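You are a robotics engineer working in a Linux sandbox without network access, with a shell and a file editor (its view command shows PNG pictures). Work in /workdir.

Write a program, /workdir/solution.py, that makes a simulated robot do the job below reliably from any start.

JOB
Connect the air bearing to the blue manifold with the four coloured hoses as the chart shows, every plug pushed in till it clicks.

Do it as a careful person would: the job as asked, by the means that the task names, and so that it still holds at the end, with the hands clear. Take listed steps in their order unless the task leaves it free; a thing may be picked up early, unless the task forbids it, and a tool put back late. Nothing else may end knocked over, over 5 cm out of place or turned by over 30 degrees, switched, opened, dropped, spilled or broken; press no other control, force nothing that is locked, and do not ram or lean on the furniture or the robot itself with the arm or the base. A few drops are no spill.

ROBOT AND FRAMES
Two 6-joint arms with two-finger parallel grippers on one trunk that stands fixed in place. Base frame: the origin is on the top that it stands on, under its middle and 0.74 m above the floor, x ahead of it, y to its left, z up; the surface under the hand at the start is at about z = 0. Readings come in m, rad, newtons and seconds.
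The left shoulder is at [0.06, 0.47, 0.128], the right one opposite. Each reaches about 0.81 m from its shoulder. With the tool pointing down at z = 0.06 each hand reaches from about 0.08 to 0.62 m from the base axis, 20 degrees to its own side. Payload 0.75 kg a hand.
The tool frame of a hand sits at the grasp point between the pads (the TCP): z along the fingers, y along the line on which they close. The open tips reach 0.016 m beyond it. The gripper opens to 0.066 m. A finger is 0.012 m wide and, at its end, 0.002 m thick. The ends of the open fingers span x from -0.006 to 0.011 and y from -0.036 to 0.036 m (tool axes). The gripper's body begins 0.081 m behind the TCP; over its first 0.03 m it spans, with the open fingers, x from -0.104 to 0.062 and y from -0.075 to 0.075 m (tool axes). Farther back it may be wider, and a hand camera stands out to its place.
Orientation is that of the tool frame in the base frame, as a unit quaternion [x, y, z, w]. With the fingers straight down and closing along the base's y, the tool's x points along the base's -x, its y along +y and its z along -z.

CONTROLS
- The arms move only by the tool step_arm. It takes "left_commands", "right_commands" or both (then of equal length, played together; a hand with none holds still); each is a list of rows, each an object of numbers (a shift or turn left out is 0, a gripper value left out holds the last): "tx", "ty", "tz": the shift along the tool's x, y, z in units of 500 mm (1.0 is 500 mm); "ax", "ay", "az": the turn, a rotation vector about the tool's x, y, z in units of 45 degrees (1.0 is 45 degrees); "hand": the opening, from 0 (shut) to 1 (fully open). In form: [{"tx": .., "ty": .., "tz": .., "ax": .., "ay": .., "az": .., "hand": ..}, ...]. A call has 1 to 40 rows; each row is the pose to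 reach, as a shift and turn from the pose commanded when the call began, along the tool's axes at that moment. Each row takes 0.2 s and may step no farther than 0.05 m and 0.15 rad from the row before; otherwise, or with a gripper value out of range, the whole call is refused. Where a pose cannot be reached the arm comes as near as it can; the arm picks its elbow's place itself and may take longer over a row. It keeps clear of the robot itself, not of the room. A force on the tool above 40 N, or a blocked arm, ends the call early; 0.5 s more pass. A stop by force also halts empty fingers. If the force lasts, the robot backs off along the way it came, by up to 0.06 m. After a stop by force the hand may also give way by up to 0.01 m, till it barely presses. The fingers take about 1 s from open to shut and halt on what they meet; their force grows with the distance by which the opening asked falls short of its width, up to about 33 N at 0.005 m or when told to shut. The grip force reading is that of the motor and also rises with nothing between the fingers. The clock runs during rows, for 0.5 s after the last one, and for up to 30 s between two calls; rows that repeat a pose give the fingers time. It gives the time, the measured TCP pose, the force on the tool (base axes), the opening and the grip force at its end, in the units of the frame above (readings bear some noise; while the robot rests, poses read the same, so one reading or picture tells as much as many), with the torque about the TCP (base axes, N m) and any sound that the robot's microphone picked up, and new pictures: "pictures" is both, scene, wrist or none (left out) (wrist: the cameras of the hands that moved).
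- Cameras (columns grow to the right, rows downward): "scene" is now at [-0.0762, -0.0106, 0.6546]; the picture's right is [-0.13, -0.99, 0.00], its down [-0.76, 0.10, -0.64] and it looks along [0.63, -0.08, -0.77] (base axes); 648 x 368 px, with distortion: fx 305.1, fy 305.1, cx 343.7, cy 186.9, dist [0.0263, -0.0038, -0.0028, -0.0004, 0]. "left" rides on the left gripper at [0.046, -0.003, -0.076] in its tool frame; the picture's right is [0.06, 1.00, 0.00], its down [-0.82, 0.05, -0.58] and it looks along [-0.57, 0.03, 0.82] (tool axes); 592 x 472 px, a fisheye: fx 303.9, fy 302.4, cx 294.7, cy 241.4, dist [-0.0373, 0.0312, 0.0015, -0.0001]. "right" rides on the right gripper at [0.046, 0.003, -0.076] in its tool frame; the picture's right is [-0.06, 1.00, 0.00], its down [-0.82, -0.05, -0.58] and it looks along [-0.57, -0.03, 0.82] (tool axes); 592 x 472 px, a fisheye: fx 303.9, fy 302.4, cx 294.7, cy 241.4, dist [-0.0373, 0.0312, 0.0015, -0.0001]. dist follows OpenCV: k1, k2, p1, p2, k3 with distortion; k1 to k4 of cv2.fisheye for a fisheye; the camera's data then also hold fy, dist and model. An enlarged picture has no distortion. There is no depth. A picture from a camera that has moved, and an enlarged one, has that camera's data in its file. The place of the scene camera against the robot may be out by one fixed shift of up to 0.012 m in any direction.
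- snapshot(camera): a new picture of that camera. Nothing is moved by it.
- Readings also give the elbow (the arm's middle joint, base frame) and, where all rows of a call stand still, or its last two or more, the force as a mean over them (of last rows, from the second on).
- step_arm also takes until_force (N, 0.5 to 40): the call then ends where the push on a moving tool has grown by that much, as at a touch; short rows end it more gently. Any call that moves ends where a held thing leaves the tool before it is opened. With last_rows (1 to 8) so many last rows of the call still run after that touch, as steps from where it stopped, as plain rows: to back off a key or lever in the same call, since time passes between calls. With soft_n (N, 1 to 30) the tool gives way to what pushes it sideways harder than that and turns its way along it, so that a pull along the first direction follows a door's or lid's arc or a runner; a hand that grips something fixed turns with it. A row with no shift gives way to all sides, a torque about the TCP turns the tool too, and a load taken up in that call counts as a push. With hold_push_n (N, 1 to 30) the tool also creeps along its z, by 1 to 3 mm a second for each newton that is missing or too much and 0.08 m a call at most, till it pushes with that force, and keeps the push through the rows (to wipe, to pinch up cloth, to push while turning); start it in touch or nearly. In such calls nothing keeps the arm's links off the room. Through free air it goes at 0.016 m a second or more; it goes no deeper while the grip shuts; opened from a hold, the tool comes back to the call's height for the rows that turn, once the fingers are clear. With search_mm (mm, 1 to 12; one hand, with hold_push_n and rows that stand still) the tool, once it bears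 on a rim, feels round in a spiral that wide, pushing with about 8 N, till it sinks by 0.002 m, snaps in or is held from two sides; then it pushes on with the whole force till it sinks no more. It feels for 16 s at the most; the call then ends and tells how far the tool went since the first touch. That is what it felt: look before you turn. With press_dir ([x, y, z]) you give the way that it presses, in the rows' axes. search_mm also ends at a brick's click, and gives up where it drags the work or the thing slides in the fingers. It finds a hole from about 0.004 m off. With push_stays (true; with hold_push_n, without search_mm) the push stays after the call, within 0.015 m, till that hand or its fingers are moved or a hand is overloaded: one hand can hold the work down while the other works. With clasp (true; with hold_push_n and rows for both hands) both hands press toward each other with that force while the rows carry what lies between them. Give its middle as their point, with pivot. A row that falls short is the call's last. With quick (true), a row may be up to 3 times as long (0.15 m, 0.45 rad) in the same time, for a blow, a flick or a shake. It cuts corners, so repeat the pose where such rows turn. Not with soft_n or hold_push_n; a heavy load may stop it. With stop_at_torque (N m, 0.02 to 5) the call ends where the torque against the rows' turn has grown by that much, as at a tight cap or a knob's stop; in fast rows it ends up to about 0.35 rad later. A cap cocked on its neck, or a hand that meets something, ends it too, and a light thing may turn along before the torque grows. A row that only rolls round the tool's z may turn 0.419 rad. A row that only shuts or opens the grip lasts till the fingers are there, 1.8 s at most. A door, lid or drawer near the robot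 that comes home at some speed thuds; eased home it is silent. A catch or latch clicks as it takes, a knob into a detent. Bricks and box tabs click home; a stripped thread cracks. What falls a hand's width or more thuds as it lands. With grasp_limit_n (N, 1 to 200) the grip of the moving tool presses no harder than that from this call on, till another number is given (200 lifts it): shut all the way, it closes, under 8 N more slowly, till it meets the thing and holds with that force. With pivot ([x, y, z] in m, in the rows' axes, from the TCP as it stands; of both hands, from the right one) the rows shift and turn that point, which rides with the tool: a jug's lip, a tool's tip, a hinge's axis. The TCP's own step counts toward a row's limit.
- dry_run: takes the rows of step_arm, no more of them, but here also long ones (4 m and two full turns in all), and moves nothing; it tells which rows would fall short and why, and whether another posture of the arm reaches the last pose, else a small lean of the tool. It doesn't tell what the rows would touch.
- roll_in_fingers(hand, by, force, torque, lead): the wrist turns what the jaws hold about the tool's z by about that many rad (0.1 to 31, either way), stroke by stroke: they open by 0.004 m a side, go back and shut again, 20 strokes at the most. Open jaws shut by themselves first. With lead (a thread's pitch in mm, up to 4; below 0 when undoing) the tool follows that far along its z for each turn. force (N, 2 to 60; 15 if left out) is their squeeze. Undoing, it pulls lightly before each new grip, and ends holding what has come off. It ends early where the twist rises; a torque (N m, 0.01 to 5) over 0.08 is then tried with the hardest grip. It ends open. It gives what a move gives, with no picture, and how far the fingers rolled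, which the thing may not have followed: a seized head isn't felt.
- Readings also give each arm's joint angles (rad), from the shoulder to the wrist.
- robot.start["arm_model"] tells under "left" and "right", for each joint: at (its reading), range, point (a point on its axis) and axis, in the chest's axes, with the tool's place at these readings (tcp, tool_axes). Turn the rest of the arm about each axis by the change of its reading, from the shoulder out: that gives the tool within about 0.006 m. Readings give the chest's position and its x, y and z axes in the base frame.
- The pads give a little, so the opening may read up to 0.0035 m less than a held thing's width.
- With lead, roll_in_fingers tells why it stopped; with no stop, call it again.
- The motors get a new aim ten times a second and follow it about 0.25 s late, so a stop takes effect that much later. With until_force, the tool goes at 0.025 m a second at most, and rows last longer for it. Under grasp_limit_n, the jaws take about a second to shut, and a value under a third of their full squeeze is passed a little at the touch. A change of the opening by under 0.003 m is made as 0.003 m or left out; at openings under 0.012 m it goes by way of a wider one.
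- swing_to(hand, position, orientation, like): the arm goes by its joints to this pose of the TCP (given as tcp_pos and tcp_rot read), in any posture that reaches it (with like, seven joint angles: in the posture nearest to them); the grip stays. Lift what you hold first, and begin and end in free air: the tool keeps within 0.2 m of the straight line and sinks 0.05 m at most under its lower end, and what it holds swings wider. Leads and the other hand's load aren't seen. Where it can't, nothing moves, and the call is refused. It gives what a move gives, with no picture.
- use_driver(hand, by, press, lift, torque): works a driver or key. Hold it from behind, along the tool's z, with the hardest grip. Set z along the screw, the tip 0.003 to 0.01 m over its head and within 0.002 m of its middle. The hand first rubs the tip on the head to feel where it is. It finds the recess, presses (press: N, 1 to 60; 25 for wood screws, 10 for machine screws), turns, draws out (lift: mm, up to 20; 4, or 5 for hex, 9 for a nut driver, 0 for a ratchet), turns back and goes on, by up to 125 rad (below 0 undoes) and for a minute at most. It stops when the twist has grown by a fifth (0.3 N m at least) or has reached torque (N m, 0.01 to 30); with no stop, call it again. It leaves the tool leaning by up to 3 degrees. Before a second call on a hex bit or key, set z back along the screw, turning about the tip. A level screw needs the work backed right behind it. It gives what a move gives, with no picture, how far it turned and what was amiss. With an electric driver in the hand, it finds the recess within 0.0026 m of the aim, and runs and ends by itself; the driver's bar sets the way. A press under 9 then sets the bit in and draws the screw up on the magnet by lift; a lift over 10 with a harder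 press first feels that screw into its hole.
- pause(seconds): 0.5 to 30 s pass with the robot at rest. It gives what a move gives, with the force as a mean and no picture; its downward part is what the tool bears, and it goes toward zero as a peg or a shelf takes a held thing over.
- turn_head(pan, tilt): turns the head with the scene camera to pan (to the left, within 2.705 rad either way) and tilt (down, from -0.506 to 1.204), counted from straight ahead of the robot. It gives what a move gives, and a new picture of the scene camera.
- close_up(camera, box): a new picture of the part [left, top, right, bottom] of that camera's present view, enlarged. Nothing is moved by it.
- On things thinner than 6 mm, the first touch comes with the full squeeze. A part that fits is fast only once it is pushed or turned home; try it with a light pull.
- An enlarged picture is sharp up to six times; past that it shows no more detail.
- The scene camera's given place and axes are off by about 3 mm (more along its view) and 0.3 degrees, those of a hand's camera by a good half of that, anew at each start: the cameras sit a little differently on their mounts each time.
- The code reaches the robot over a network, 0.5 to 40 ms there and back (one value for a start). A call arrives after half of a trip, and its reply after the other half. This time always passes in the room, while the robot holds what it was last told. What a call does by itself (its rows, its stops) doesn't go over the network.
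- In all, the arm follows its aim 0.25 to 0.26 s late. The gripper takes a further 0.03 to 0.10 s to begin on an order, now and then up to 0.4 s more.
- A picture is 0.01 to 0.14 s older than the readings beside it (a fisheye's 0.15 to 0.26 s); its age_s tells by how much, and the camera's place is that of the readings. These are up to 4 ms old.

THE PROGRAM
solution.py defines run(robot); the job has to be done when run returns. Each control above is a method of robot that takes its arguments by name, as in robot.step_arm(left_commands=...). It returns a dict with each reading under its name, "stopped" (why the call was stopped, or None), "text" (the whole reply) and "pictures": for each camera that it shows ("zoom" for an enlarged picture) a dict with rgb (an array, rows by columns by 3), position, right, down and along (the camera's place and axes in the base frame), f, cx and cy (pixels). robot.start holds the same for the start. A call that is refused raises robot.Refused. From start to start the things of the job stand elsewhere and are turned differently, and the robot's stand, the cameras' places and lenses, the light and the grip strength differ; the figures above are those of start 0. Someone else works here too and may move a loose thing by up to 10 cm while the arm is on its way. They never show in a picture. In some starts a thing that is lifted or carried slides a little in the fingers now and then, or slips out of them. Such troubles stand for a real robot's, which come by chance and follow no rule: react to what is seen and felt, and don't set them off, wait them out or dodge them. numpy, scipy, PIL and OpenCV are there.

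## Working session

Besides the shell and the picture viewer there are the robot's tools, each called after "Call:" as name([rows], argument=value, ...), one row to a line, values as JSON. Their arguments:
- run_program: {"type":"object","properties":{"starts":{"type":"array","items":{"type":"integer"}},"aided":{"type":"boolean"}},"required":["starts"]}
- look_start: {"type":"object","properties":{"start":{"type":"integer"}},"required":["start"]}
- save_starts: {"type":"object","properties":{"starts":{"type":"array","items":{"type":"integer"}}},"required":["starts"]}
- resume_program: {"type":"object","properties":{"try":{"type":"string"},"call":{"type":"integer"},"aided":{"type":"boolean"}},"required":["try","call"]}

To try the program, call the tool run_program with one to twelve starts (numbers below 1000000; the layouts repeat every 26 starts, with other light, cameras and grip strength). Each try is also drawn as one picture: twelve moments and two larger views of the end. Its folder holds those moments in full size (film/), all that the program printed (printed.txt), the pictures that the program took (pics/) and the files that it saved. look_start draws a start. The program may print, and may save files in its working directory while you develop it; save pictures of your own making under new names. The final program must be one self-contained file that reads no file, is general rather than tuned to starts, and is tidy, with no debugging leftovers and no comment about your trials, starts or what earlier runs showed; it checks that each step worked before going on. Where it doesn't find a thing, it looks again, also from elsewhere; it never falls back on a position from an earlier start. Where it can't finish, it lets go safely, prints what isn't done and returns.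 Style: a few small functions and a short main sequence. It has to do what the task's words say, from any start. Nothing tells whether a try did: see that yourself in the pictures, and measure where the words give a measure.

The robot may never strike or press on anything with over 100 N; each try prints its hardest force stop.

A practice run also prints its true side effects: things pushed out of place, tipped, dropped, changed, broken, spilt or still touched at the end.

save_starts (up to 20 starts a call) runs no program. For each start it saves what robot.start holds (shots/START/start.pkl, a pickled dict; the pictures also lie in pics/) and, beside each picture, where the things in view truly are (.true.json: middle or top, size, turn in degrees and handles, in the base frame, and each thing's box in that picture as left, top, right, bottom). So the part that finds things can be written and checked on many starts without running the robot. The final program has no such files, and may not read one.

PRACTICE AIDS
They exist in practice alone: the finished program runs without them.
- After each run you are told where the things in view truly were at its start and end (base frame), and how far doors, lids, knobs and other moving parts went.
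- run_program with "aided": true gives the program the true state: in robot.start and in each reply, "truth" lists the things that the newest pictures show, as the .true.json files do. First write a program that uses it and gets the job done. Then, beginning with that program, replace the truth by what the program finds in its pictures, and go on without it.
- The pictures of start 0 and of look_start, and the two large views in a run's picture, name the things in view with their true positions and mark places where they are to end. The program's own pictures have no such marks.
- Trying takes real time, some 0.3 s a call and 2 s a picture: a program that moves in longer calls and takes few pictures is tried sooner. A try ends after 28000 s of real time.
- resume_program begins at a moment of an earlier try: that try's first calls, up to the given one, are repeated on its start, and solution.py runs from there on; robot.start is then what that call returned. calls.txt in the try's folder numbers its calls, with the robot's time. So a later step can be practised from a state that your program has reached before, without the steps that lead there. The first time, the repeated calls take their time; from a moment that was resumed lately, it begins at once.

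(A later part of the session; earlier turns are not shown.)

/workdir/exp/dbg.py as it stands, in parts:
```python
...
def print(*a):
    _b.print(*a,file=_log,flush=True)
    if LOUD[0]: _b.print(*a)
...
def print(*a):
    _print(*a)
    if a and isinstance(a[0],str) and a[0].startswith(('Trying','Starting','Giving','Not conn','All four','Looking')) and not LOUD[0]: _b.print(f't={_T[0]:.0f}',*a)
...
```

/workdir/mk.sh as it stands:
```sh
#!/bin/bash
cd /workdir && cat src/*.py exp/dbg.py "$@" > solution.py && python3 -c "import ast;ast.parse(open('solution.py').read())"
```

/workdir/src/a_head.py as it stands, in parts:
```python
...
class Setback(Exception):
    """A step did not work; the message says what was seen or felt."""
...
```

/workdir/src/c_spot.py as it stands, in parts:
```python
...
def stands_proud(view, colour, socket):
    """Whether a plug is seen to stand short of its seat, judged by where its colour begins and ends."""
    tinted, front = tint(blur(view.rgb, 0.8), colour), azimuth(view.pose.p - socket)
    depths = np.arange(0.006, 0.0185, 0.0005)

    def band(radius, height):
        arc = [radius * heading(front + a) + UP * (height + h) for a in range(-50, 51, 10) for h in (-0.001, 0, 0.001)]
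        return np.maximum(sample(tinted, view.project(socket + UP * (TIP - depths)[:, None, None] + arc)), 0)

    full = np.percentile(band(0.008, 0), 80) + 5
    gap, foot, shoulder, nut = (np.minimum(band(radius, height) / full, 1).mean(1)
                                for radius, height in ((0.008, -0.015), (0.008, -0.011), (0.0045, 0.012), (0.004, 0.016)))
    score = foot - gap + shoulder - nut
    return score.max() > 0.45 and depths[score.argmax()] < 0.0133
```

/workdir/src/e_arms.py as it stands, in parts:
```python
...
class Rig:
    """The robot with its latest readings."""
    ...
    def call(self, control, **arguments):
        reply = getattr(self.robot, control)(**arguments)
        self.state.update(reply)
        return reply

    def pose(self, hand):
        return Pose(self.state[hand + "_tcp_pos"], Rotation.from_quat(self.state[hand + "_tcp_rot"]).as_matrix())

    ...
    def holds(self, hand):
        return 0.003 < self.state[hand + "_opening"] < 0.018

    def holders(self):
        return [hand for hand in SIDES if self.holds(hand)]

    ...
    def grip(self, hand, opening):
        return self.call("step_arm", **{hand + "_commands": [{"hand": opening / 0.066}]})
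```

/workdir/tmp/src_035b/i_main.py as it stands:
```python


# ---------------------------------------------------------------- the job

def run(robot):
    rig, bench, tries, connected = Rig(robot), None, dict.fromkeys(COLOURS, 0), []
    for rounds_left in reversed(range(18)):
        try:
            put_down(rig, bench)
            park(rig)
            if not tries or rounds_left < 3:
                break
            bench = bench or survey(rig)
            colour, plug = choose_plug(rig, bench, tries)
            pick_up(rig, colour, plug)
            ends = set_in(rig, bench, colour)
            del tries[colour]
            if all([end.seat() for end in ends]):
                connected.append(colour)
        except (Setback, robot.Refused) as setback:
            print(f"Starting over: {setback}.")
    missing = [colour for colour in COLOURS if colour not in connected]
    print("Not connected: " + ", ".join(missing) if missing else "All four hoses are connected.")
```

```bash
cd /workdir && cat src/h_insert.py src/i_main.py exp/dbg.py
```

```text
# ---------------------------------------------------------------- plugging in

class End:
    """One hand with its plug, steered to its socket by the hand's camera."""

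    def __init__(self, rig, bench, hand, colour, plug):
        self.rig, self.hand, self.colour, self.plug = rig, hand, colour, plug
        self.socket = bench.sockets[bench.place(colour, hand)]
        self.rings = np.array(sorted(bench.sockets.reshape(-1, 3), key=lambda ring: np.linalg.norm(ring - self.socket)))
        self.error = bench.errors[hand]
        self.offset, self.axis, self.lead = 0.05 * UP, -UP, 0.0
        self.clicked, self.ring_seen, self.visits = False, 1.0, 0

    @property
    def home(self):
        """Whether the plug was heard to click, or is seen to sit past its catch and to cover its socket's ring."""
        return self.clicked or (self.offset[2] < -0.0155 and self.ring_seen < 0.47)

    @property
    def standing(self):
        """Whether the stem is far enough in for the plug to stand by itself."""
        return self.offset[2] < -0.005

    def facing(self, tilt):
        """The tool's orientation at the socket, pointing across the bench."""
        side = SIDES[self.hand]
        return tool(-side * max(90, 22 - side * arm_azimuth(self.hand, self.socket)), tilt)

    def over_socket(self, height, back=0):
        """The tool pose that puts the plug upright this high over the socket and this far short of it."""
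        R = self.error.R @ turn_between(self.facing(LEAN) @ self.plug.z, -UP) @ self.facing(LEAN)
        return Pose(self.error(self.socket) + mirrored(self.hand, 0, back, height) - R @ self.plug(TIP * UP), R)

    def locate(self):
        """Find the sockets in the hand's camera, which is not quite where the readings put it."""
        view = self.rig.look(self.hand)
        guesses = [match_rings(view, self.rings, self.error.shifted(UP * higher)) for higher in (0, 0.012, -0.01)]
        error, quality = best(fit_rings(view, self.rings, guess) for guess in guesses + [self.error])
        if quality < 0.1:
            raise Setback(f"the {self.colour} plug's socket is not in view")
        self.error = error

    def look(self):
        """Measure where the plug's tip is from the socket, and how the plug leans."""
        view, pose = self.rig.look(self.hand, [150, 0, 440, 290]), self.rig.pose(self.hand)
        if not self.rig.holds(self.hand):
            raise Setback(f"the {self.colour} plug has slipped out of the fingers")
        error, _ = fit_rings(view, self.rings, self.error)
        self.ring_seen = fit_rings(view, self.rings[:1], error, [0.0004])[1]
        if self.ring_seen > 0.22:
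            self.error = error
        else:
            self.locate()
        sunk = SOCKET_Z - (self.error.inverse() @ pose @ self.plug)(TIP * UP)[2]
        plug, self.quality = follow_plug(view, self.colour, pose @ self.plug, hidden=(sunk + 0.0005) * (sunk > 0.002))
        self.plug, plug = pose.inverse() @ plug, self.error.inverse() @ plug
        self.offset, self.axis = plug(TIP * UP) - self.socket, plug.z

    def move(self, goal, step=0.004):
        """A slow move of the hand, listening for the click."""
        self.clicked |= "snap" in self.rig.move({self.hand: goal}, step)["text"]

    def aim(self):
        """Bring the tip nearer to the socket's mouth; it goes the last bit down only when it is right over the hole."""
        pose, height = self.rig.pose(self.hand), self.offset[2]
        goal = max(height / 2, 0.002)
        if np.linalg.norm(self.offset[:2]) < 0.0015 and height < 0.005:
            goal = height - 0.003
        if height > 0.004:
            pose = pose.turned(turn_between(self.axis, -UP), pose(self.plug(TIP * UP)))
        self.move(pose.shifted(UP * goal - self.offset), step=0.005)

    def press(self, step, steer=0.7):
        """Push the plug a little deeper while leaning it back upright, as a cocked stem jams.

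        The soft arm pushes straight down only when it is also led towards its shoulder; the lead is
        the part of the way that the arm takes up.
        """
        pose, outward = self.rig.pose(self.hand), heading(arm_azimuth(self.hand, self.socket))
        leaning = np.r_[steer * np.clip(self.axis[:2], -0.1, 0.1), -1]
        goal = pose.turned(turn_between(leaning, -UP), pose(self.plug((TIP + 0.03) * UP)))
        self.move(goal.shifted(self.rig.force(self.hand) * [1e-4, 1e-4, 0] - step * (UP + 0.3 * outward)))
        self.lead += step + (self.rig.pose(self.hand).p - pose.p)[2]

    def enter(self):
        """Set the stem into the socket as far as it goes with a light push.

        The plug comes in low from the side, so that its body moves aside any hose that sags over the socket.
        """
        for _ in range(3):
            if not self.withdraw():
                return
            for height, back in ((0.035, 0.028), (0.016, 0.028), (0.016, 0.028), (0.016, 0)):
                self.move(self.over_socket(height, back), step=0.012)
            self.lead = 0.0
            for _ in range(24):
                self.look()
                if self.offset[2] < -0.008:
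                    return
                if self.rig.force(self.hand)[2] > 18:
                    break
                if self.offset[2] < -0.002:
                    self.press(0.003)
                else:
                    self.aim()
        raise Setback(f"the {self.colour} plug does not enter its socket")

    def withdraw(self):
        """Draw a plug that has not clicked straight out of its socket; tells whether it is out."""
        for _ in range(14):
            if self.offset[2] > 0.002 or not self.rig.holds(self.hand):
                return True
            if self.home or self.offset[2] < -0.0138:
                break
            self.press(-0.004)
            self.look()
        return False

    def ease(self):
        """Take the push off the plug."""
        for share in (0.6, 1):
            if self.rig.force(self.hand)[2] > 4:
                self.press(-share * self.lead, steer=0)

    def push_home(self):
        """Push ever harder till the plug clicks or has slid too far up the fingers."""
        for _ in range(14):
            self.look()
            force = self.rig.force(self.hand)[2]
            if self.home or not self.standing or force > 33 or self.plug.p @ self.plug.z < 0.005:
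                break
            self.press(0.004 if force < 27 else 0)
        self.ease()
        self.look()

    def regrip(self):
        """Take a new grip on the plug where it stands in its socket."""
        rig, hand = self.rig, self.hand
        plug = self.error @ Pose(self.socket + self.offset - TIP * self.axis, axes(self.axis, heading(0)))
        R = self.error.R @ self.facing(LEAN - 3)
        goal = Pose(plug(-HOLD * UP) - 0.004 * R[:, 2], R)
        self.ease()
        rig.grip(hand, 0.024)
        for _ in range(6):
            self.move(goal)
            if np.linalg.norm(rig.pose(hand).p - goal.p) < 0.002:
                break
        take_hold(rig, hand, self.colour)
        self.plug = rig.pose(hand).inverse() @ plug
        self.press(max(-0.001 * rig.force(hand)[2], 0), steer=0)  # an arm that has just risen still strains upward
        self.lead = 0.0
        self.look()

    def seat(self):
        """Push the plug home, if need be with a new grip or after setting it in anew."""
        for attempt in range(6):
            camera_low = self.hand == "right" and angle(self.plug.z, UP) > LEAN + 3
            try:
                if self.standing and (attempt or camera_low):
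                    self.regrip()
                if not self.standing or attempt in (2, 4):
                    self.enter()
                self.push_home()
            except Setback as setback:
                print(f"Trying again: {setback}.")
            if self.home:
                return

    def revisit(self):
        """Come back with the empty hand to a plug that stands in its socket, and push it home."""
        self.offset, self.axis, self.lead = -0.012 * UP, -UP, 0.0
        self.clicked, self.visits = False, self.visits + 1
        near = self.over_socket(self.offset[2]) @ Pose(-0.05 * UP)
        self.rig.swing({self.hand: near.shifted(mirrored(self.hand, 0, 0.08, 0.12))}, opening=0.024)
        for goal in (near, near, self.over_socket(self.offset[2])):
            self.move(goal, step=0.012)
        self.regrip()
        self.seat()


def set_in(rig, bench, colour):
    """From one plug in hand to both stems standing in their sockets."""
    for _ in range(4):
        ends = [End(rig, bench, hand, colour, plug) for hand, plug in hold_both_ends(rig, colour).items()]
        try:
            for height in (0.21, 0.07, 0.035):
                rig.move({end.hand: end.over_socket(height, back=0.015) for end in ends}, step=0.025)
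            for end in ends:
                end.locate()
                bench.errors[end.hand] = end.error
            for end in ends:
                end.enter()
            return ends
        except Setback as setback:
            print(f"Trying again: {setback}.")
            if not all(end.withdraw() for end in ends):
                return ends
            rise(rig, 0.28)
    raise Setback(f"the {colour} hose does not go in")


# ---------------------------------------------------------------- the job

def run(robot):
    rig, bench, tries, ends, unseated = Rig(robot), None, dict.fromkeys(COLOURS, 0), [], []
    for rounds_left in reversed(range(24)):
        try:
            put_down(rig, bench)
            park(rig)
            bench = bench or survey(rig)
            unseated = bench.unseated(rig, ends)
            to_revisit = [end for end in unseated if end.visits < 2]
            if rounds_left < 3 or not (tries or to_revisit):
                break
            if to_revisit:
                to_revisit[0].revisit()
                continue
            colour, plug = choose_plug(rig, bench, tries)
            pick_up(rig, colour, plug)
            ends += set_in(rig, bench, colour)
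            del tries[colour]
            for end in ends[-2:]:
                end.seat()
        except (Setback, robot.Refused) as setback:
            print(f"Starting over: {setback}.")
    missing = sorted({*tries, *(end.colour for end in unseated)})
    print("Not connected: " + ", ".join(missing) if missing else "All four hoses are connected.")


import time as _time, builtins as _b
_log=open('log.txt','w')
LOUD=[False]
def print(*a):
    _b.print(*a,file=_log,flush=True)
    if LOUD[0]: _b.print(*a)
np.set_printoptions(precision=3, suppress=True, linewidth=220)
_call = Rig.call
_n = [0]
def _dbg_call(self, control, **a):
    t = _time.time()
    try:
        r = _call(self, control, **a)
    except Exception as e:
        print('   !! refused', control, e); raise
    if control in ('step_arm','swing_to','pause','turn_head'): _n[0] += 1
    ex = [l for l in r['text'].split('\n') if not l.startswith(('left_', 'right_', 'time_s', 'chest', 'head pan','taken')) and 'times; it has' not in l and 'joints allow' not in l and 'stops so far' not in l and l.strip()]
    if ex: print('   >>', control, [e[:200] for e in ex])
    return r
Rig.call = _dbg_call
_move = Rig.move
VERBOSE = [True]
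def _dbg_move(self, goals, *a, **k):
    r = _move(self, goals, *a, **k)
    for h, g in goals.items():
        p = self.pose(h)
        if VERBOSE[0]: print(f"t={r['time_s']} {h[0]} {p.p} err {np.round((p.p-g.p)*1000,1)} {np.degrees(np.linalg.norm(Rotation.from_matrix(p.R@g.R.T).as_rotvec())):.1f}° F {r[h+'_ft_force']} op {r[h+'_opening']} q {np.round(np.array(r[h+'_joint angles'])[4:],2)}")
    return r
Rig.move = _dbg_move
def truth(rig, c='red'):
    return [(t['centre'], t.get('tilt'), t.get('yaw')) for t in rig.state.get('truth', []) if c + ' hose plug' in t['name']]
def _wrap(name, fmt, owner=None, kw=False):
    g = globals(); f = getattr(owner, name) if owner else g[name]
    def w(*a, **k):
        r = f(*a, **k); print('   ', name, fmt(r, *a)); return r
    setattr(owner, name, w) if owner else g.__setitem__(name, w)
_wrap('held_plug', lambda r, rig, h, c: f'{h} p {np.round(r.p*1000,1)} z {r.z} lean {angle(r.z,UP):.0f} above {r.p@r.z*1000:.1f} ok {well_held(r)}')
_wrap('look', lambda r, e: f'{e.hand} off {np.round(e.offset*1000,1)} tilt {np.round(np.degrees(e.axis[:2]),1)} q {np.round([e.quality,e.ring_seen],2)} E {np.round(np.degrees(Rotation.from_matrix(e.error.R).as_rotvec()),1)} lean {angle(e.plug.z,UP):.0f} p {np.round(e.plug.p*1000,1)}', End)
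_wrap('grip', lambda r, rig, h, o: f"{h} {rig.state[h+'_opening']} {rig.state[h+'_finger_force']}", Rig)
_wrap('choose_plug', lambda r, *a: (r[0], r[1].p[:2].round(3).tolist(), round(azimuth(r[1].z))))
_wrap('hose_aside', lambda r, *a: f'{r*1000:.0f}')
_print=print
def print(*a):
    _print(*a)
    if a and isinstance(a[0],str) and a[0].startswith(('Trying','Starting','Giving','Not conn','All four','Looking')) and not LOUD[0]: _b.print(f't={_T[0]:.0f}',*a)
_T=[0]
_call2=Rig.call
def _c(self,*a,**k):
    r=_call2(self,*a,**k); _T[0]=self.state['time_s']; return r
Rig.call=_c
_pu=pick_up
def pick_up(rig,colour,plug):
    print('=====',colour); return _pu(rig,colour,plug)
_wrap('survey', lambda b, rig: f'{b.plan} {b.chart} {b.sockets[:,0].tolist()}')

_wrap('press', lambda r, e, st, **k: f'{e.hand} step {st*1000:.0f} lead {e.lead*1000:.0f} F {e.rig.force(e.hand)}', End)
_wrap('regrip', lambda r, e: e.hand, End)

_wrap('locate', lambda r, e: f'{e.hand} {np.round((e.error(e.socket)-e.socket)*1000)}', End)
_wrap('shake_out', lambda r, rig, h: h)
_wrap('find_plug', lambda r, v, c, g, w: f'{r.p} {r.z} moved {np.round((r.p-g.p)*1000)}')
_P=[0]
_call3=Rig.call
def _c3(self,control,**k):
    r=_call3(self,control,**k)
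    if control in ('snapshot','close_up','turn_head'): _print(f'pic {_P[0]} {k.get("camera")}'); _P[0]+=1
    return r
Rig.call=_c3
_un=Bench.unseated
def _un2(self,rig,ends):
    r=_un(self,rig,ends)
    for t in rig.state.get('truth',[]):
        if 'plug' in t['name'] and t['centre'][2]>0.03: print('    truth',t['name'].split()[0],t['centre'])
    print('    unseated',[(e.colour,e.hand,e.home) for e in r]); return r
Bench.unseated=_un2
_rv=End.revisit
def _rv2(self):
    print('=====',self.colour,'revisit'); print('Looking: revisit',self.colour,self.hand); _rv(self)
End.revisit=_rv2
```

```bash
cd /workdir && cp -r src tmp/src_046 && python3 - <<'E'
p='src/c_spot.py'
s=open(p).read()
s=s.replace("    return score.max() > 0.45 and depths[score.argmax()] < 0.0133","    return score[depths < 0.0133].max() > score[depths > 0.0143].max() + 0.2")
open(p,'w').write(s)
E
tail -5 src/c_spot.py; cat exp/e44.py; ./mk.sh; python3 - <<'E'
for l in (0,1,2,8,17,18,12,24,3,5,9,21):
    print(l, [s for s in range(2000,2060) if s%26==l])
E
```

```text
    full = np.percentile(band(0.008, 0), 80) + 5
    gap, foot, shoulder, nut = (np.minimum(band(radius, height) / full, 1).mean(1)
                                for radius, height in ((0.008, -0.015), (0.008, -0.011), (0.0045, 0.012), (0.004, 0.016)))
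    score = foot - gap + shoulder - nut
    return score[depths < 0.0133].max() > score[depths > 0.0143].max() + 0.2

_seat=End.seat
def _half(self):
    if self.visits==0 and np.random.default_rng().random()<0.4:
        for _ in range(5):
            self.look()
            if self.offset[2] < -0.0115 or self.rig.force(self.hand)[2]>12 or self.home: break
            self.press(0.003)
        self.ease(); self.clicked=True; print('    left proud'); return
    _seat(self)
End.seat=_half
0 [2002, 2028, 2054]
1 [2003, 2029, 2055]
2 [2004, 2030, 2056]
8 [2010, 2036]
17 [2019, 2045]
18 [2020, 2046]
12 [2014, 2040]
24 [2000, 2026, 2052]
3 [2005, 2031, 2057]
5 [2007, 2033, 2059]
9 [2011, 2037]
21 [2023, 2049]
```

Call:
run_program(starts=[2000,2002,2003,2004,2005,2007,2010,2011,2014,2019,2020,2023])

```text
start 2000: the program ran to its end; ended at 594 s after 599 calls; force stops 0; side effects: none; picture: runs/046_start2000/film.png
truly, at the start (base frame, m): blue test hose middle [0.375, 0.138, 0.004]; blue hose plug middle [0.383, 0.042, 0.008], turned -169.0 degrees; blue hose plug middle [0.441, 0.067, 0.008], turned -158.0 degrees; yellow test hose middle [0.247, -0.472, 0.004]; yellow hose plug middle [0.196, -0.39, 0.008], turned -170.0 degrees; yellow hose plug middle [0.258, -0.376, 0.008], turned 17.0 degrees; red test hose middle [0.185, 0.134, 0.004]; red hose plug middle [0.18, 0.037, 0.008], turned 17.0 degrees; red hose plug middle [0.241, 0.055, 0.008], turned -165.0 degrees; green test hose middle [0.359, -0.458, 0.004]; green hose plug middle [0.345, -0.362, 0.008], turned 160.0 degrees; green hose plug middle [0.408, -0.374, 0.008], turned 162.0 degrees; hose chart middle [0.555, -0.204, 0.133], turned -87.0 degrees
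truly, at the end (base frame, m): blue test hose middle [0.319, -0.127, 0.133]; blue hose plug middle [0.333, -0.065, 0.046], turned 170.0 degrees; blue hose plug middle [0.291, -0.185, 0.046], turned 159.0 degrees; yellow test hose middle [0.243, -0.12, 0.131]; yellow hose plug middle [0.291, -0.065, 0.046], turned 154.0 degrees; yellow hose plug middle [0.207, -0.185, 0.046], turned 164.0 degrees; red test hose middle [0.298, -0.123, 0.131]; red hose plug middle [0.249, -0.065, 0.046], turned 164.0 degrees; red hose plug middle [0.333, -0.185, 0.046], turned 153.0 degrees; green test hose middle [0.232, -0.125, 0.134]; green hose plug middle [0.249, -0.185, 0.046], turned 4.0 degrees; green hose plug middle [0.207, -0.065, 0.046], turned 23.0 degrees; hose chart middle [0.555, -0.204, 0.133], turned -87.0 degrees
t=594 All four hoses are connected.

start 2002: the program ran to its end; ended at 623 s after 633 calls; force stops 0; side effects: none; picture: runs/046_start2002/film.png
truly, at the start (base frame, m): blue test hose middle [0.381, 0.255, 0.006]; blue hose plug middle [0.427, 0.172, 0.008], turned 36.0 degrees; blue hose plug middle [0.459, 0.204, 0.008], turned 37.0 degrees; yellow test hose middle [0.245, -0.347, 0.004]; yellow hose plug middle [0.189, -0.268, 0.008], turned -167.0 degrees; yellow hose plug middle [0.251, -0.25, 0.008], turned 20.0 degrees; red test hose middle [0.312, 0.272, 0.006]; red hose plug middle [0.251, 0.196, 0.008], turned 161.0 degrees; red hose plug middle [0.317, 0.174, 0.008], turned 164.0 degrees; green test hose middle [0.389, -0.305, 0.004]; green hose plug middle [0.372, -0.21, 0.008], turned 161.0 degrees; green hose plug middle [0.435, -0.22, 0.008], turned 163.0 degrees; hose chart middle [0.617, -0.01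, 0.133], turned -88.0 degrees
truly, at the end (base frame, m): blue test hose middle [0.35, 0.031, 0.131]; blue hose plug middle [0.341, -0.035, 0.046], turned 22.0 degrees; blue hose plug middle [0.383, 0.085, 0.046], turned 29.0 degrees; yellow test hose middle [0.307, 0.026, 0.131]; yellow hose plug middle [0.257, -0.035, 0.046], turned 13.0 degrees; yellow hose plug middle [0.341, 0.085, 0.046], turned 19.0 degrees; red test hose middle [0.352, 0.026, 0.13]; red hose plug middle [0.299, 0.085, 0.046], turned 165.0 degrees; red hose plug middle [0.383, -0.035, 0.046], turned 169.0 degrees; green test hose middle [0.266, 0.023, 0.132]; green hose plug middle [0.257, 0.085, 0.046], turned 163.0 degrees; green hose plug middle [0.299, -0.035, 0.046], turned 168.0 degrees
t=623 All four hoses are connected.

start 2003: the program ran to its end; ended at 629 s after 644 calls; force stops 0; side effects: none; picture: runs/046_start2003/film.png
truly, at the start (base frame, m): blue test hose middle [0.467, 0.248, 0.004]; blue hose plug middle [0.402, 0.181, 0.008], turned 146.0 degrees; blue hose plug middle [0.457, 0.15, 0.008], turned 150.0 degrees; yellow test hose middle [0.288, -0.36, 0.004]; yellow hose plug middle [0.292, -0.263, 0.008], turned 155.0 degrees; yellow hose plug middle [0.351, -0.287, 0.008], turned -17.0 degrees; red test hose middle [0.151, 0.172, 0.004]; red hose plug middle [0.15, 0.076, 0.008], turned 19.0 degrees; red hose plug middle [0.21, 0.096, 0.008], turned -163.0 degrees; green test hose middle [0.476, -0.362, 0.004]; green hose plug middle [0.45, -0.268, 0.008], turned 172.0 degrees; green hose plug middle [0.514, -0.273, 0.008], turned 169.0 degrees; hose chart middle [0.635, 0.073, 0.133], turned -80.0 degrees
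truly, at the end (base frame, m): blue test hose middle [0.418, 0.025, 0.134]; blue hose plug middle [0.433, 0.084, 0.046], turned 171.0 degrees; blue hose plug middle [0.391, -0.035, 0.046], turned 167.0 degrees; yellow test hose middle [0.356, 0.027, 0.131]; yellow hose plug middle [0.307, -0.035, 0.046], turned 11.0 degrees; yellow hose plug middle [0.391, 0.085, 0.046], turned 32.0 degrees; red test hose middle [0.399, 0.027, 0.131]; red hose plug middle [0.349, 0.085, 0.046], turned 174.0 degrees; red hose plug middle [0.433, -0.035, 0.046], turned 162.0 degrees; green test hose middle [0.318, 0.022, 0.133]; green hose plug middle [0.307, 0.085, 0.046], turned 176.0 degrees; green hose plug middle [0.349, -0.035, 0.046], turned 153.0 degrees
t=628 All four hoses are connected.

start 2004: the program ran to its end; ended at 584 s after 605 calls; force stops 0; side effects: none; picture: runs/046_start2004/film.png
truly, at the start (base frame, m): blue test hose middle [0.482, 0.216, 0.004]; blue hose plug middle [0.439, 0.129, 0.008], turned 160.0 degrees; blue hose plug middle [0.503, 0.121, 0.008], turned 172.0 degrees; yellow test hose middle [0.29, -0.441, 0.004]; yellow hose plug middle [0.221, -0.373, 0.008], turned -157.0 degrees; yellow hose plug middle [0.279, -0.345, 0.008], turned 30.0 degrees; red test hose middle [0.25, 0.221, 0.004]; red hose plug middle [0.234, 0.125, 0.008], turned 10.0 degrees; red hose plug middle [0.297, 0.136, 0.008], turned -172.0 degrees; green test hose middle [0.376, -0.436, 0.004]; green hose plug middle [0.352, -0.342, 0.008], turned 171.0 degrees; green hose plug middle [0.416, -0.347, 0.008], turned 168.0 degrees; hose chart middle [0.64, -0.221, 0.133], turned -89.0 degrees
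truly, at the end (base frame, m): blue test hose middle [0.403, -0.072, 0.133]; blue hose plug middle [0.391, -0.135, 0.046], turned 20.0 degrees; blue hose plug middle [0.433, -0.015, 0.046], turned 29.0 degrees; yellow test hose middle [0.34, -0.07, 0.131]; yellow hose plug middle [0.391, -0.015, 0.046], turned 167.0 degrees; yellow hose plug middle [0.307, -0.135, 0.046], turned 163.0 degrees; red test hose middle [0.399, -0.075, 0.131]; red hose plug middle [0.349, -0.015, 0.046], turned 176.0 degrees; red hose plug middle [0.433, -0.135, 0.046], turned 164.0 degrees; green test hose middle [0.333, -0.075, 0.134]; green hose plug middle [0.349, -0.135, 0.046], turned 11.0 degrees; green hose plug middle [0.307, -0.015, 0.046], turned 23.0 degrees
t=584 All four hoses are connected.

start 2005: the program ran to its end; ended at 592 s after 592 calls; force stops 0; side effects: none; picture: runs/046_start2005/film.png
truly, at the start (base frame, m): blue test hose middle [0.378, 0.299, 0.004]; blue hose plug middle [0.334, 0.213, 0.008], turned 160.0 degrees; blue hose plug middle [0.398, 0.204, 0.008], turned 171.0 degrees; yellow test hose middle [0.287, -0.353, 0.004]; yellow hose plug middle [0.256, -0.262, 0.008], turned 177.0 degrees; yellow hose plug middle [0.32, -0.262, 0.008], turned 4.0 degrees; red test hose middle [0.182, 0.305, 0.004]; red hose plug middle [0.203, 0.21, 0.008], turned 33.0 degrees; red hose plug middle [0.257, 0.244, 0.008], turned -150.0 degrees; green test hose middle [0.416, -0.349, 0.004]; green hose plug middle [0.367, -0.266, 0.008], turned -173.0 degrees; green hose plug middle [0.43, -0.254, 0.008], turned -176.0 degrees; hose chart middle [0.58, 0.006, 0.133], turned -85.0 degrees
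truly, at the end (base frame, m): blue test hose middle [0.368, 0.023, 0.134]; blue hose plug middle [0.383, 0.085, 0.046], turned 170.0 degrees; blue hose plug middle [0.341, -0.035, 0.046], turned 157.0 degrees; yellow test hose middle [0.306, 0.024, 0.131]; yellow hose plug middle [0.257, -0.035, 0.046], turned 13.0 degrees; yellow hose plug middle [0.341, 0.085, 0.046], turned 26.0 degrees; red test hose middle [0.327, 0.02, 0.128]; red hose plug middle [0.383, -0.035, 0.046], turned -81.0 degrees; red hose plug middle [0.299, 0.085, 0.046], turned 50.0 degrees; green test hose middle [0.283, 0.023, 0.133]; green hose plug middle [0.299, -0.035, 0.046], turned 8.0 degrees; green hose plug middle [0.257, 0.085, 0.046], turned 24.0 degrees
t=41 Trying again: the hand pushes the red hose away.
t=592 All four hoses are connected.

start 2007: the program ran to its end; ended at 603 s after 605 calls; force stops 0; side effects: none; picture: runs/046_start2007/film.png
truly, at the start (base frame, m): blue test hose middle [0.416, 0.281, 0.004]; blue hose plug middle [0.361, 0.2, 0.008], turned 153.0 degrees; blue hose plug middle [0.423, 0.184, 0.008], turned 164.0 degrees; yellow test hose middle [0.21, -0.396, 0.004]; yellow hose plug middle [0.162, -0.312, 0.008], turned -172.0 degrees; yellow hose plug middle [0.224, -0.3, 0.008], turned 11.0 degrees; red test hose middle [0.145, 0.292, 0.004]; red hose plug middle [0.09, 0.213, 0.008], turned -15.0 degrees; red hose plug middle [0.152, 0.196, 0.008], turned 163.0 degrees; green test hose middle [0.272, -0.318, 0.004]; green hose plug middle [0.287, -0.22, 0.008], turned 144.0 degrees; green hose plug middle [0.34, -0.255, 0.008], turned 140.0 degrees; hose chart middle [0.522, -0.088, 0.133], turned -93.0 degrees
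truly, at the end (base frame, m): blue test hose middle [0.317, 0.023, 0.134]; blue hose plug middle [0.333, 0.085, 0.046], turned 171.0 degrees; blue hose plug middle [0.291, -0.035, 0.046], turned -172.0 degrees; yellow test hose middle [0.256, 0.027, 0.131]; yellow hose plug middle [0.207, -0.035, 0.046], turned 13.0 degrees; yellow hose plug middle [0.291, 0.085, 0.046], turned 20.0 degrees; red test hose middle [0.298, 0.025, 0.131]; red hose plug middle [0.249, 0.085, 0.046], turned 170.0 degrees; red hose plug middle [0.333, -0.035, 0.046], turned 159.0 degrees; green test hose middle [0.217, 0.018, 0.132]; green hose plug middle [0.207, 0.085, 0.046], turned 154.0 degrees; green hose plug middle [0.249, -0.035, 0.046], turned 154.0 degrees
t=602 All four hoses are connected.

start 2010: the program ran to its end; ended at 561 s after 577 calls; force stops 0; side effects: none; picture: runs/046_start2010/film.png
truly, at the start (base frame, m): blue test hose middle [0.369, 0.256, 0.004]; blue hose plug middle [0.3, 0.188, 0.008], turned 142.0 degrees; blue hose plug middle [0.358, 0.16, 0.008], turned 153.0 degrees; yellow test hose middle [0.115, -0.3, 0.004]; yellow hose plug middle [0.081, -0.21, 0.008], turned 178.0 degrees; yellow hose plug middle [0.144, -0.208, 0.008], turned 6.0 degrees; red test hose middle [0.22, 0.053, 0.027]; red hose plug middle [0.128, 0.029, 0.008], turned -37.0 degrees; red hose plug middle [0.18, -0.013, 0.008], turned -28.0 degrees; green test hose middle [0.349, -0.361, 0.004]; green hose plug middle [0.32, -0.268, 0.008], turned 174.0 degrees; green hose plug middle [0.384, -0.27, 0.008], turned 171.0 degrees; hose chart middle [0.529, -0.03, 0.133], turned -92.0 degrees
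truly, at the end (base frame, m): blue test hose middle [0.304, -0.023, 0.133]; blue hose plug middle [0.291, -0.085, 0.046], turned 28.0 degrees; blue hose plug middle [0.333, 0.035, 0.046], turned 13.0 degrees; yellow test hose middle [0.245, -0.024, 0.131]; yellow hose plug middle [0.291, 0.035, 0.046], turned 147.0 degrees; yellow hose plug middle [0.207, -0.085, 0.046], turned 166.0 degrees; red test hose middle [0.259, -0.036, 0.107]; red hose plug middle [0.249, 0.035, 0.046], turned -171.0 degrees; red hose plug middle [0.333, -0.085, 0.046], turned 131.0 degrees; green test hose middle [0.221, -0.025, 0.133]; green hose plug middle [0.207, 0.035, 0.046], turned 144.0 degrees; green hose plug middle [0.249, -0.085, 0.046], turned 168.0 degrees
t=561 All four hoses are connected.

start 2011: the program ran to its end; ended at 660 s after 667 calls; force stops 0; side effects: none; picture: runs/046_start2011/film.png
truly, at the start (base frame, m): blue test hose middle [0.399, 0.328, 0.004]; blue hose plug middle [0.365, 0.238, 0.008], turned 166.0 degrees; blue hose plug middle [0.429, 0.236, 0.008], turned 177.0 degrees; yellow test hose middle [0.189, -0.297, 0.004]; yellow hose plug middle [0.154, -0.208, 0.008], turned 179.0 degrees; yellow hose plug middle [0.218, -0.205, 0.008], turned 17.0 degrees; red test hose middle [0.165, 0.306, 0.004]; red hose plug middle [0.158, 0.21, 0.008], turned 16.0 degrees; red hose plug middle [0.22, 0.226, 0.008], turned -166.0 degrees; green test hose middle [0.263, -0.335, 0.004]; green hose plug middle [0.284, -0.24, 0.008], turned 144.0 degrees; green hose plug middle [0.338, -0.274, 0.008], turned 142.0 degrees; hose chart middle [0.587, -0.017, 0.133], turned -87.0 degrees
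truly, at the end (base frame, m): blue test hose middle [0.37, 0.022, 0.133]; blue hose plug middle [0.383, 0.085, 0.046], turned 159.0 degrees; blue hose plug middle [0.341, -0.035, 0.046], turned 165.0 degrees; yellow test hose middle [0.306, 0.027, 0.131]; yellow hose plug middle [0.257, -0.035, 0.046], turned 6.0 degrees; yellow hose plug middle [0.341, 0.085, 0.046], turned 17.0 degrees; red test hose middle [0.35, 0.026, 0.131]; red hose plug middle [0.299, 0.085, 0.046], turned 163.0 degrees; red hose plug middle [0.383, -0.035, 0.046], turned 164.0 degrees; green test hose middle [0.286, 0.025, 0.133]; green hose plug middle [0.299, -0.035, 0.046], turned 13.0 degrees; green hose plug middle [0.257, 0.085, 0.046], turned 19.0 degrees
t=660 All four hoses are connected.

start 2014: the program ran to its end; ended at 580 s after 590 calls; force stops 0; side effects: none; picture: runs/046_start2014/film.png
truly, at the start (base frame, m): blue test hose middle [0.331, 0.223, 0.004]; blue hose plug middle [0.323, 0.127, 0.008], turned -178.0 degrees; blue hose plug middle [0.385, 0.143, 0.008], turned -166.0 degrees; yellow test hose middle [0.15, -0.289, 0.004]; yellow hose plug middle [0.075, -0.228, 0.008], turned -152.0 degrees; yellow hose plug middle [0.129, -0.194, 0.008], turned 36.0 degrees; red test hose middle [0.234, 0.224, 0.004]; red hose plug middle [0.16, 0.163, 0.008], turned -31.0 degrees; red hose plug middle [0.214, 0.13, 0.008], turned 147.0 degrees; green test hose middle [0.302, -0.401, 0.004]; green hose plug middle [0.315, -0.305, 0.008], turned 149.0 degrees; green hose plug middle [0.372, -0.334, 0.008], turned 146.0 degrees; hose chart middle [0.544, -0.062, 0.133], turned -95.0 degrees
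truly, at the end (base frame, m): blue test hose middle [0.318, -0.028, 0.134]; blue hose plug middle [0.333, 0.035, 0.046], turned 167.0 degrees; blue hose plug middle [0.291, -0.085, 0.046], turned 162.0 degrees; yellow test hose middle [0.243, -0.022, 0.131]; yellow hose plug middle [0.291, 0.035, 0.046], turned 150.0 degrees; yellow hose plug middle [0.207, -0.085, 0.046], turned 172.0 degrees; red test hose middle [0.286, -0.027, 0.132]; red hose plug middle [0.333, -0.085, 0.046], turned 21.0 degrees; red hose plug middle [0.249, 0.035, 0.046], turned 12.0 degrees; green test hose middle [0.235, -0.024, 0.133]; green hose plug middle [0.249, -0.085, 0.046], turned 18.0 degrees; green hose plug middle [0.207, 0.035, 0.046], turned 25.0 degrees
t=580 All four hoses are connected.

start 2019: the program ran to its end; ended at 584 s after 597 calls; force stops 0; side effects: none; picture: runs/046_start2019/film.png
truly, at the start (base frame, m): blue test hose middle [0.387, 0.194, 0.004]; blue hose plug middle [0.319, 0.124, 0.008], turned 143.0 degrees; blue hose plug middle [0.377, 0.097, 0.008], turned 154.0 degrees; yellow test hose middle [0.051, -0.265, 0.004]; yellow hose plug middle [0.081, -0.174, 0.008], turned 139.0 degrees; yellow hose plug middle [0.132, -0.213, 0.008], turned -33.0 degrees; red test hose middle [0.103, 0.164, 0.004]; red hose plug middle [0.135, 0.073, 0.008], turned 39.0 degrees; red hose plug middle [0.185, 0.113, 0.008], turned -143.0 degrees; green test hose middle [0.31, -0.426, 0.004]; green hose plug middle [0.321, -0.329, 0.008], turned 151.0 degrees; green hose plug middle [0.378, -0.357, 0.008], turned 147.0 degrees; hose chart middle [0.562, -0.024, 0.133], turned -92.0 degrees
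truly, at the end (base frame, m): blue test hose middle [0.321, -0.028, 0.133]; blue hose plug middle [0.333, 0.035, 0.046], turned 156.0 degrees; blue hose plug middle [0.291, -0.085, 0.046], turned 168.0 degrees; yellow test hose middle [0.255, -0.023, 0.131]; yellow hose plug middle [0.207, -0.085, 0.046], turned 12.0 degrees; yellow hose plug middle [0.291, 0.035, 0.046], turned 24.0 degrees; red test hose middle [0.298, -0.025, 0.131]; red hose plug middle [0.249, 0.035, 0.046], turned 160.0 degrees; red hose plug middle [0.333, -0.085, 0.046], turned 158.0 degrees; green test hose middle [0.233, -0.025, 0.134]; green hose plug middle [0.249, -0.085, 0.046], turned 12.0 degrees; green hose plug middle [0.207, 0.035, 0.046], turned 20.0 degrees
t=574 Trying again: the green plug's socket is not in view.
t=584 All four hoses are connected.

start 2020: the program ran to its end; ended at 581 s after 584 calls; force stops 0; side effects: none; picture: runs/046_start2020/film.png
truly, at the start (base frame, m): blue test hose middle [0.298, 0.245, 0.004]; blue hose plug middle [0.329, 0.15, 0.008], turned -145.0 degrees; blue hose plug middle [0.388, 0.203, 0.008], turned -136.0 degrees; yellow test hose middle [0.232, -0.392, 0.004]; yellow hose plug middle [0.187, -0.306, 0.008], turned -175.0 degrees; yellow hose plug middle [0.251, -0.297, 0.008], turned 12.0 degrees; red test hose middle [0.216, 0.306, 0.009]; red hose plug middle [0.193, 0.226, 0.01], turned -169.0 degrees; red hose plug middle [0.219, 0.217, 0.008], turned 177.0 degrees; green test hose middle [0.474, -0.33, 0.004]; green hose plug middle [0.437, -0.24, 0.008], turned 180.0 degrees; green hose plug middle [0.501, -0.237, 0.008], turned 176.0 degrees; hose chart middle [0.586, 0.092, 0.133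], turned -98.0 degrees
truly, at the end (base frame, m): blue test hose middle [0.351, 0.026, 0.133]; blue hose plug middle [0.341, -0.035, 0.046], turned -2.0 degrees; blue hose plug middle [0.383, 0.085, 0.046], turned 2.0 degrees; yellow test hose middle [0.31, 0.025, 0.13]; yellow hose plug middle [0.257, -0.035, 0.046], turned 16.0 degrees; yellow hose plug middle [0.341, 0.085, 0.046], turned 14.0 degrees; red test hose middle [0.335, 0.024, 0.13]; red hose plug middle [0.383, -0.035, 0.046], turned -27.0 degrees; red hose plug middle [0.299, 0.085, 0.046], turned -7.0 degrees; green test hose middle [0.285, 0.025, 0.133]; green hose plug middle [0.299, -0.035, 0.046], turned 16.0 degrees; green hose plug middle [0.257, 0.085, 0.046], turned 19.0 degrees
t=581 All four hoses are connected.

start 2023: the program ran to its end; ended at 640 s after 633 calls; force stops 0; side effects: none; picture: runs/046_start2023/film.png
truly, at the start (base frame, m): blue test hose middle [0.371, 0.194, 0.004]; blue hose plug middle [0.343, 0.101, 0.008], turned 170.0 degrees; blue hose plug middle [0.407, 0.103, 0.008], turned -179.0 degrees; yellow test hose middle [0.231, -0.418, 0.004]; yellow hose plug middle [0.199, -0.327, 0.008], turned 177.0 degrees; yellow hose plug middle [0.263, -0.327, 0.008], turned 4.0 degrees; red test hose middle [0.13, 0.232, 0.004]; red hose plug middle [0.094, 0.142, 0.008], turned -1.0 degrees; red hose plug middle [0.158, 0.139, 0.008], turned 176.0 degrees; green test hose middle [0.363, -0.412, 0.004]; green hose plug middle [0.337, -0.318, 0.008], turned 172.0 degrees; green hose plug middle [0.401, -0.323, 0.008], turned 169.0 degrees; hose chart middle [0.565, -0.13, 0.133], turned -93.0 degrees
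truly, at the end (base frame, m): blue test hose middle [0.3, -0.024, 0.132]; blue hose plug middle [0.291, -0.085, 0.046], turned 20.0 degrees; blue hose plug middle [0.333, 0.035, 0.046], turned 19.0 degrees; yellow test hose middle [0.254, -0.024, 0.131]; yellow hose plug middle [0.207, -0.085, 0.046], turned 10.0 degrees; yellow hose plug middle [0.291, 0.035, 0.046], turned 26.0 degrees; red test hose middle [0.282, -0.027, 0.131]; red hose plug middle [0.333, -0.085, 0.046], turned 16.0 degrees; red hose plug middle [0.249, 0.035, 0.046], turned 13.0 degrees; green test hose middle [0.22, -0.026, 0.133]; green hose plug middle [0.207, 0.035, 0.046], turned 157.0 degrees; green hose plug middle [0.249, -0.085, 0.046], turned 167.0 degrees
t=640 All four hoses are connected.
```

View /workdir/runs/046_start2010/film.png

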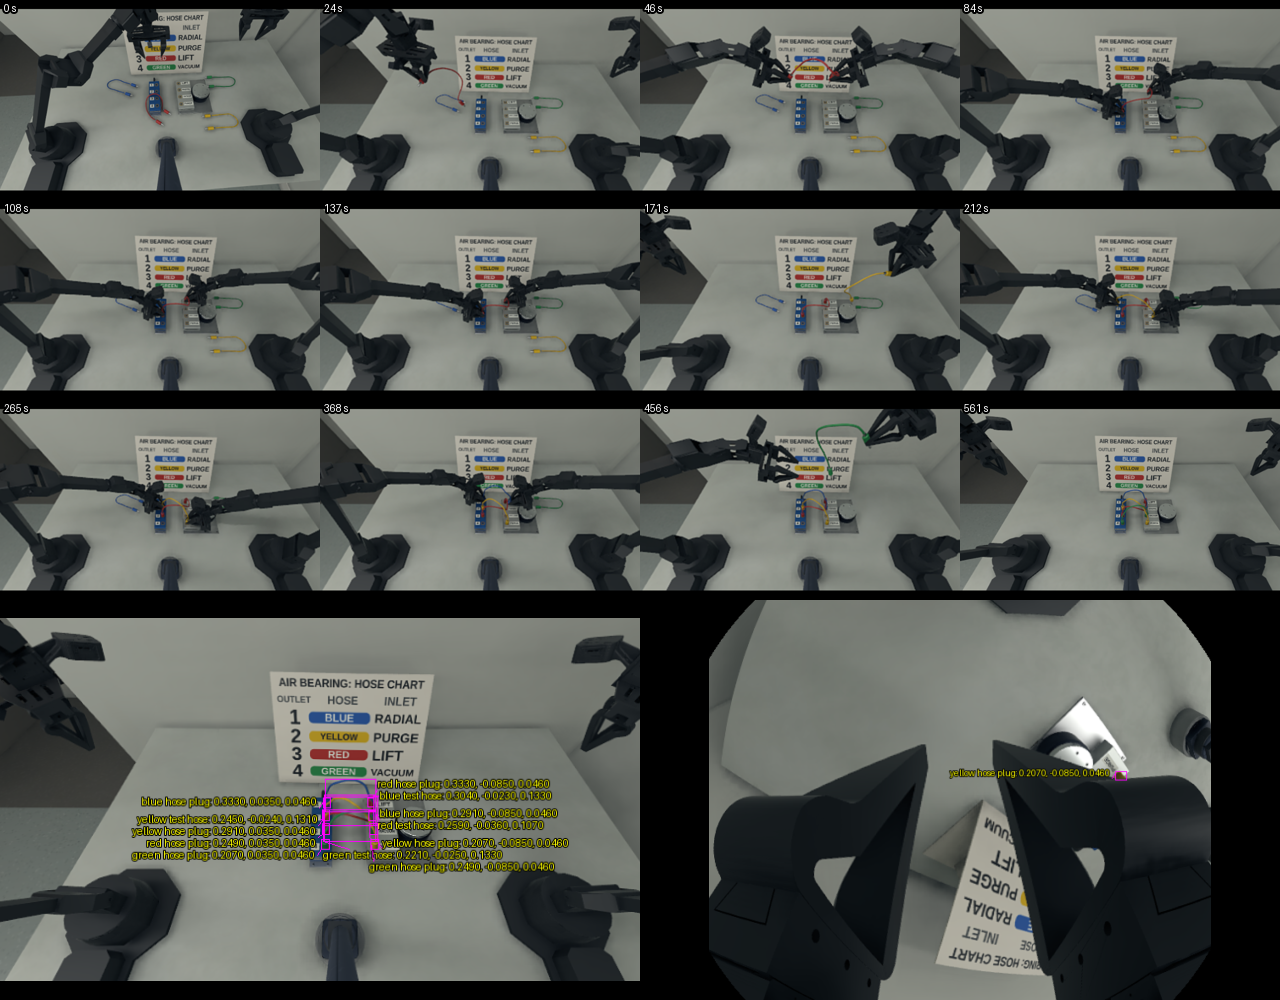

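```bash
cd /workdir; ls runs/046_start2019/ runs/046_start2019/pics | head -30; grep -n "Trying" -B14 -A14 runs/046_start2019/log.txt | cut -c1-220
```

```text
runs/046_start2019/:
calls.txt
film
film.png
log.txt
pics
printed.txt
solution.py

runs/046_start2019/pics:
000_left.json
000_left.png
000_right.json
000_right.png
000_scene.json
000_scene.png
003_scene.json
003_scene.png
004_zoom.json
004_zoom.png
005_zoom.json
005_zoom.png
006_zoom.json
006_zoom.png
007_zoom.json
007_zoom.png
008_zoom.json
008_zoom.png
012_left.json
012_left.png
960-    look right off [  0.    2.4 -11.1] tilt [0.3 1. ] q [0.64 0.42] E [ 0.3 -2.1  2.6] lean 41 p [7.6 0.7 3.6]
961-t=569.7 r [ 0.246 -0.083  0.06 ] err [-0.2 -0.1  3. ] 0.5° F [-5.1, -5.7, 17.1] op 0.0144 q [ 1.23  0.39 -1.78]
962-    press right step 4 lead 17 F [-5.1 -5.7 17.1]
963-pic 259 right
964-    look right off [ -0.1   1.5 -11.8] tilt [0.3 0.1] q [0.6  0.35] E [ 0.4 -2.2  2.8] lean 42 p [7.4 0.5 3.3]
965-t=571.6 r [ 0.247 -0.083  0.059] err [1.2 1.7 3.2] 0.5° F [-4.8, -8.9, 25.9] op 0.0144 q [ 1.26  0.39 -1.81]
966-    press right step 4 lead 20 F [-4.8 -8.9 25.9]
967-pic 260 right
968-    look right off [ -0.4  -0.5 -12. ] tilt [-0.4 -4.6] q [0.62 0.35] E [ 0.5 -2.1  2.6] lean 46 p [6.9 0.9 3.1]
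969-   >> step_arm ['heard: snap']
970-t=573.5 r [ 0.246 -0.085  0.054] err [ 0.3  3.7 -1. ] 0.8° F [2.4, 7.5, 16.6] op 0.0144 q [ 1.52  0.4  -2.1 ]
971-    press right step 4 lead 19 F [ 2.4  7.5 16.6]
972-pic 261 right
973-pic 262 right
974:Trying again: the green plug's socket is not in view.
975-    grip left 0.0256 0.1
976-    grip right 0.0248 0.0
977-t=577.8 l [0.204 0.072 0.085] err [-1.   1.1 -6. ] 1.0° F [4.0, -8.8, -4.8] op 0.0256 q [ 1.09  0.43 -1.53]
978-t=577.8 r [ 0.239 -0.131  0.065] err [ -7.7  -7.5 -21.6] 3.7° F [6.3, 7.0, -4.4] op 0.0256 q [ 1.25  0.46 -1.87]
979-t=579.3 l [0.204 0.154 0.181] err [-0.8  2.4 -3.7] 0.4° F [-0.3, -0.8, -5.6] op 0.0256 q [ 0.73  0.78 -1.2 ]
980-t=579.3 r [ 0.236 -0.214  0.162] err [-3.4 -3.2 -3.5] 0.7° F [-0.4, 1.7, -6.9] op 0.0256 q [ 0.8   0.86 -1.48]
981-t=580.4 r [ 0.237 -0.214  0.19 ] err [ 1.3 -0.3  0.3] 0.0° F [-0.9, 1.7, -6.5] op 0.0256 q [ 0.74  0.94 -1.39]
982-pic 263 scene
983-    unseated []
984-All four hoses are connected.
```

```bash
cd /workdir && cat src/*.py > tmp/clean_046.py && cat > exp/e47.py <<'E'

_rng=np.random.default_rng()
_carry=[0]
_drops=set(int(x) for x in (_rng.integers(0,22), _rng.integers(35,75)))
_mv=Rig.move
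def _dropping(self, goals, *a, **k):
    r=_mv(self, goals, *a, **k)
    held=[h for h in goals if self.holds(h) and self.pose(h).p[2]>0.095]
    if held:
        _carry[0]+=1
        if _carry[0]-1 in _drops:
            h=held[_rng.integers(len(held))]
            print('Looking: DROP',h,self.pose(h).p,self.holders())
            self.grip(h,0.04); self.call('pause',seconds=1); self.grip(h,0)
            raise Setback('a move was stopped (slip)')
    return r
Rig.move=_dropping
E
./mk.sh exp/e47.py
```

```text
(no output)
```

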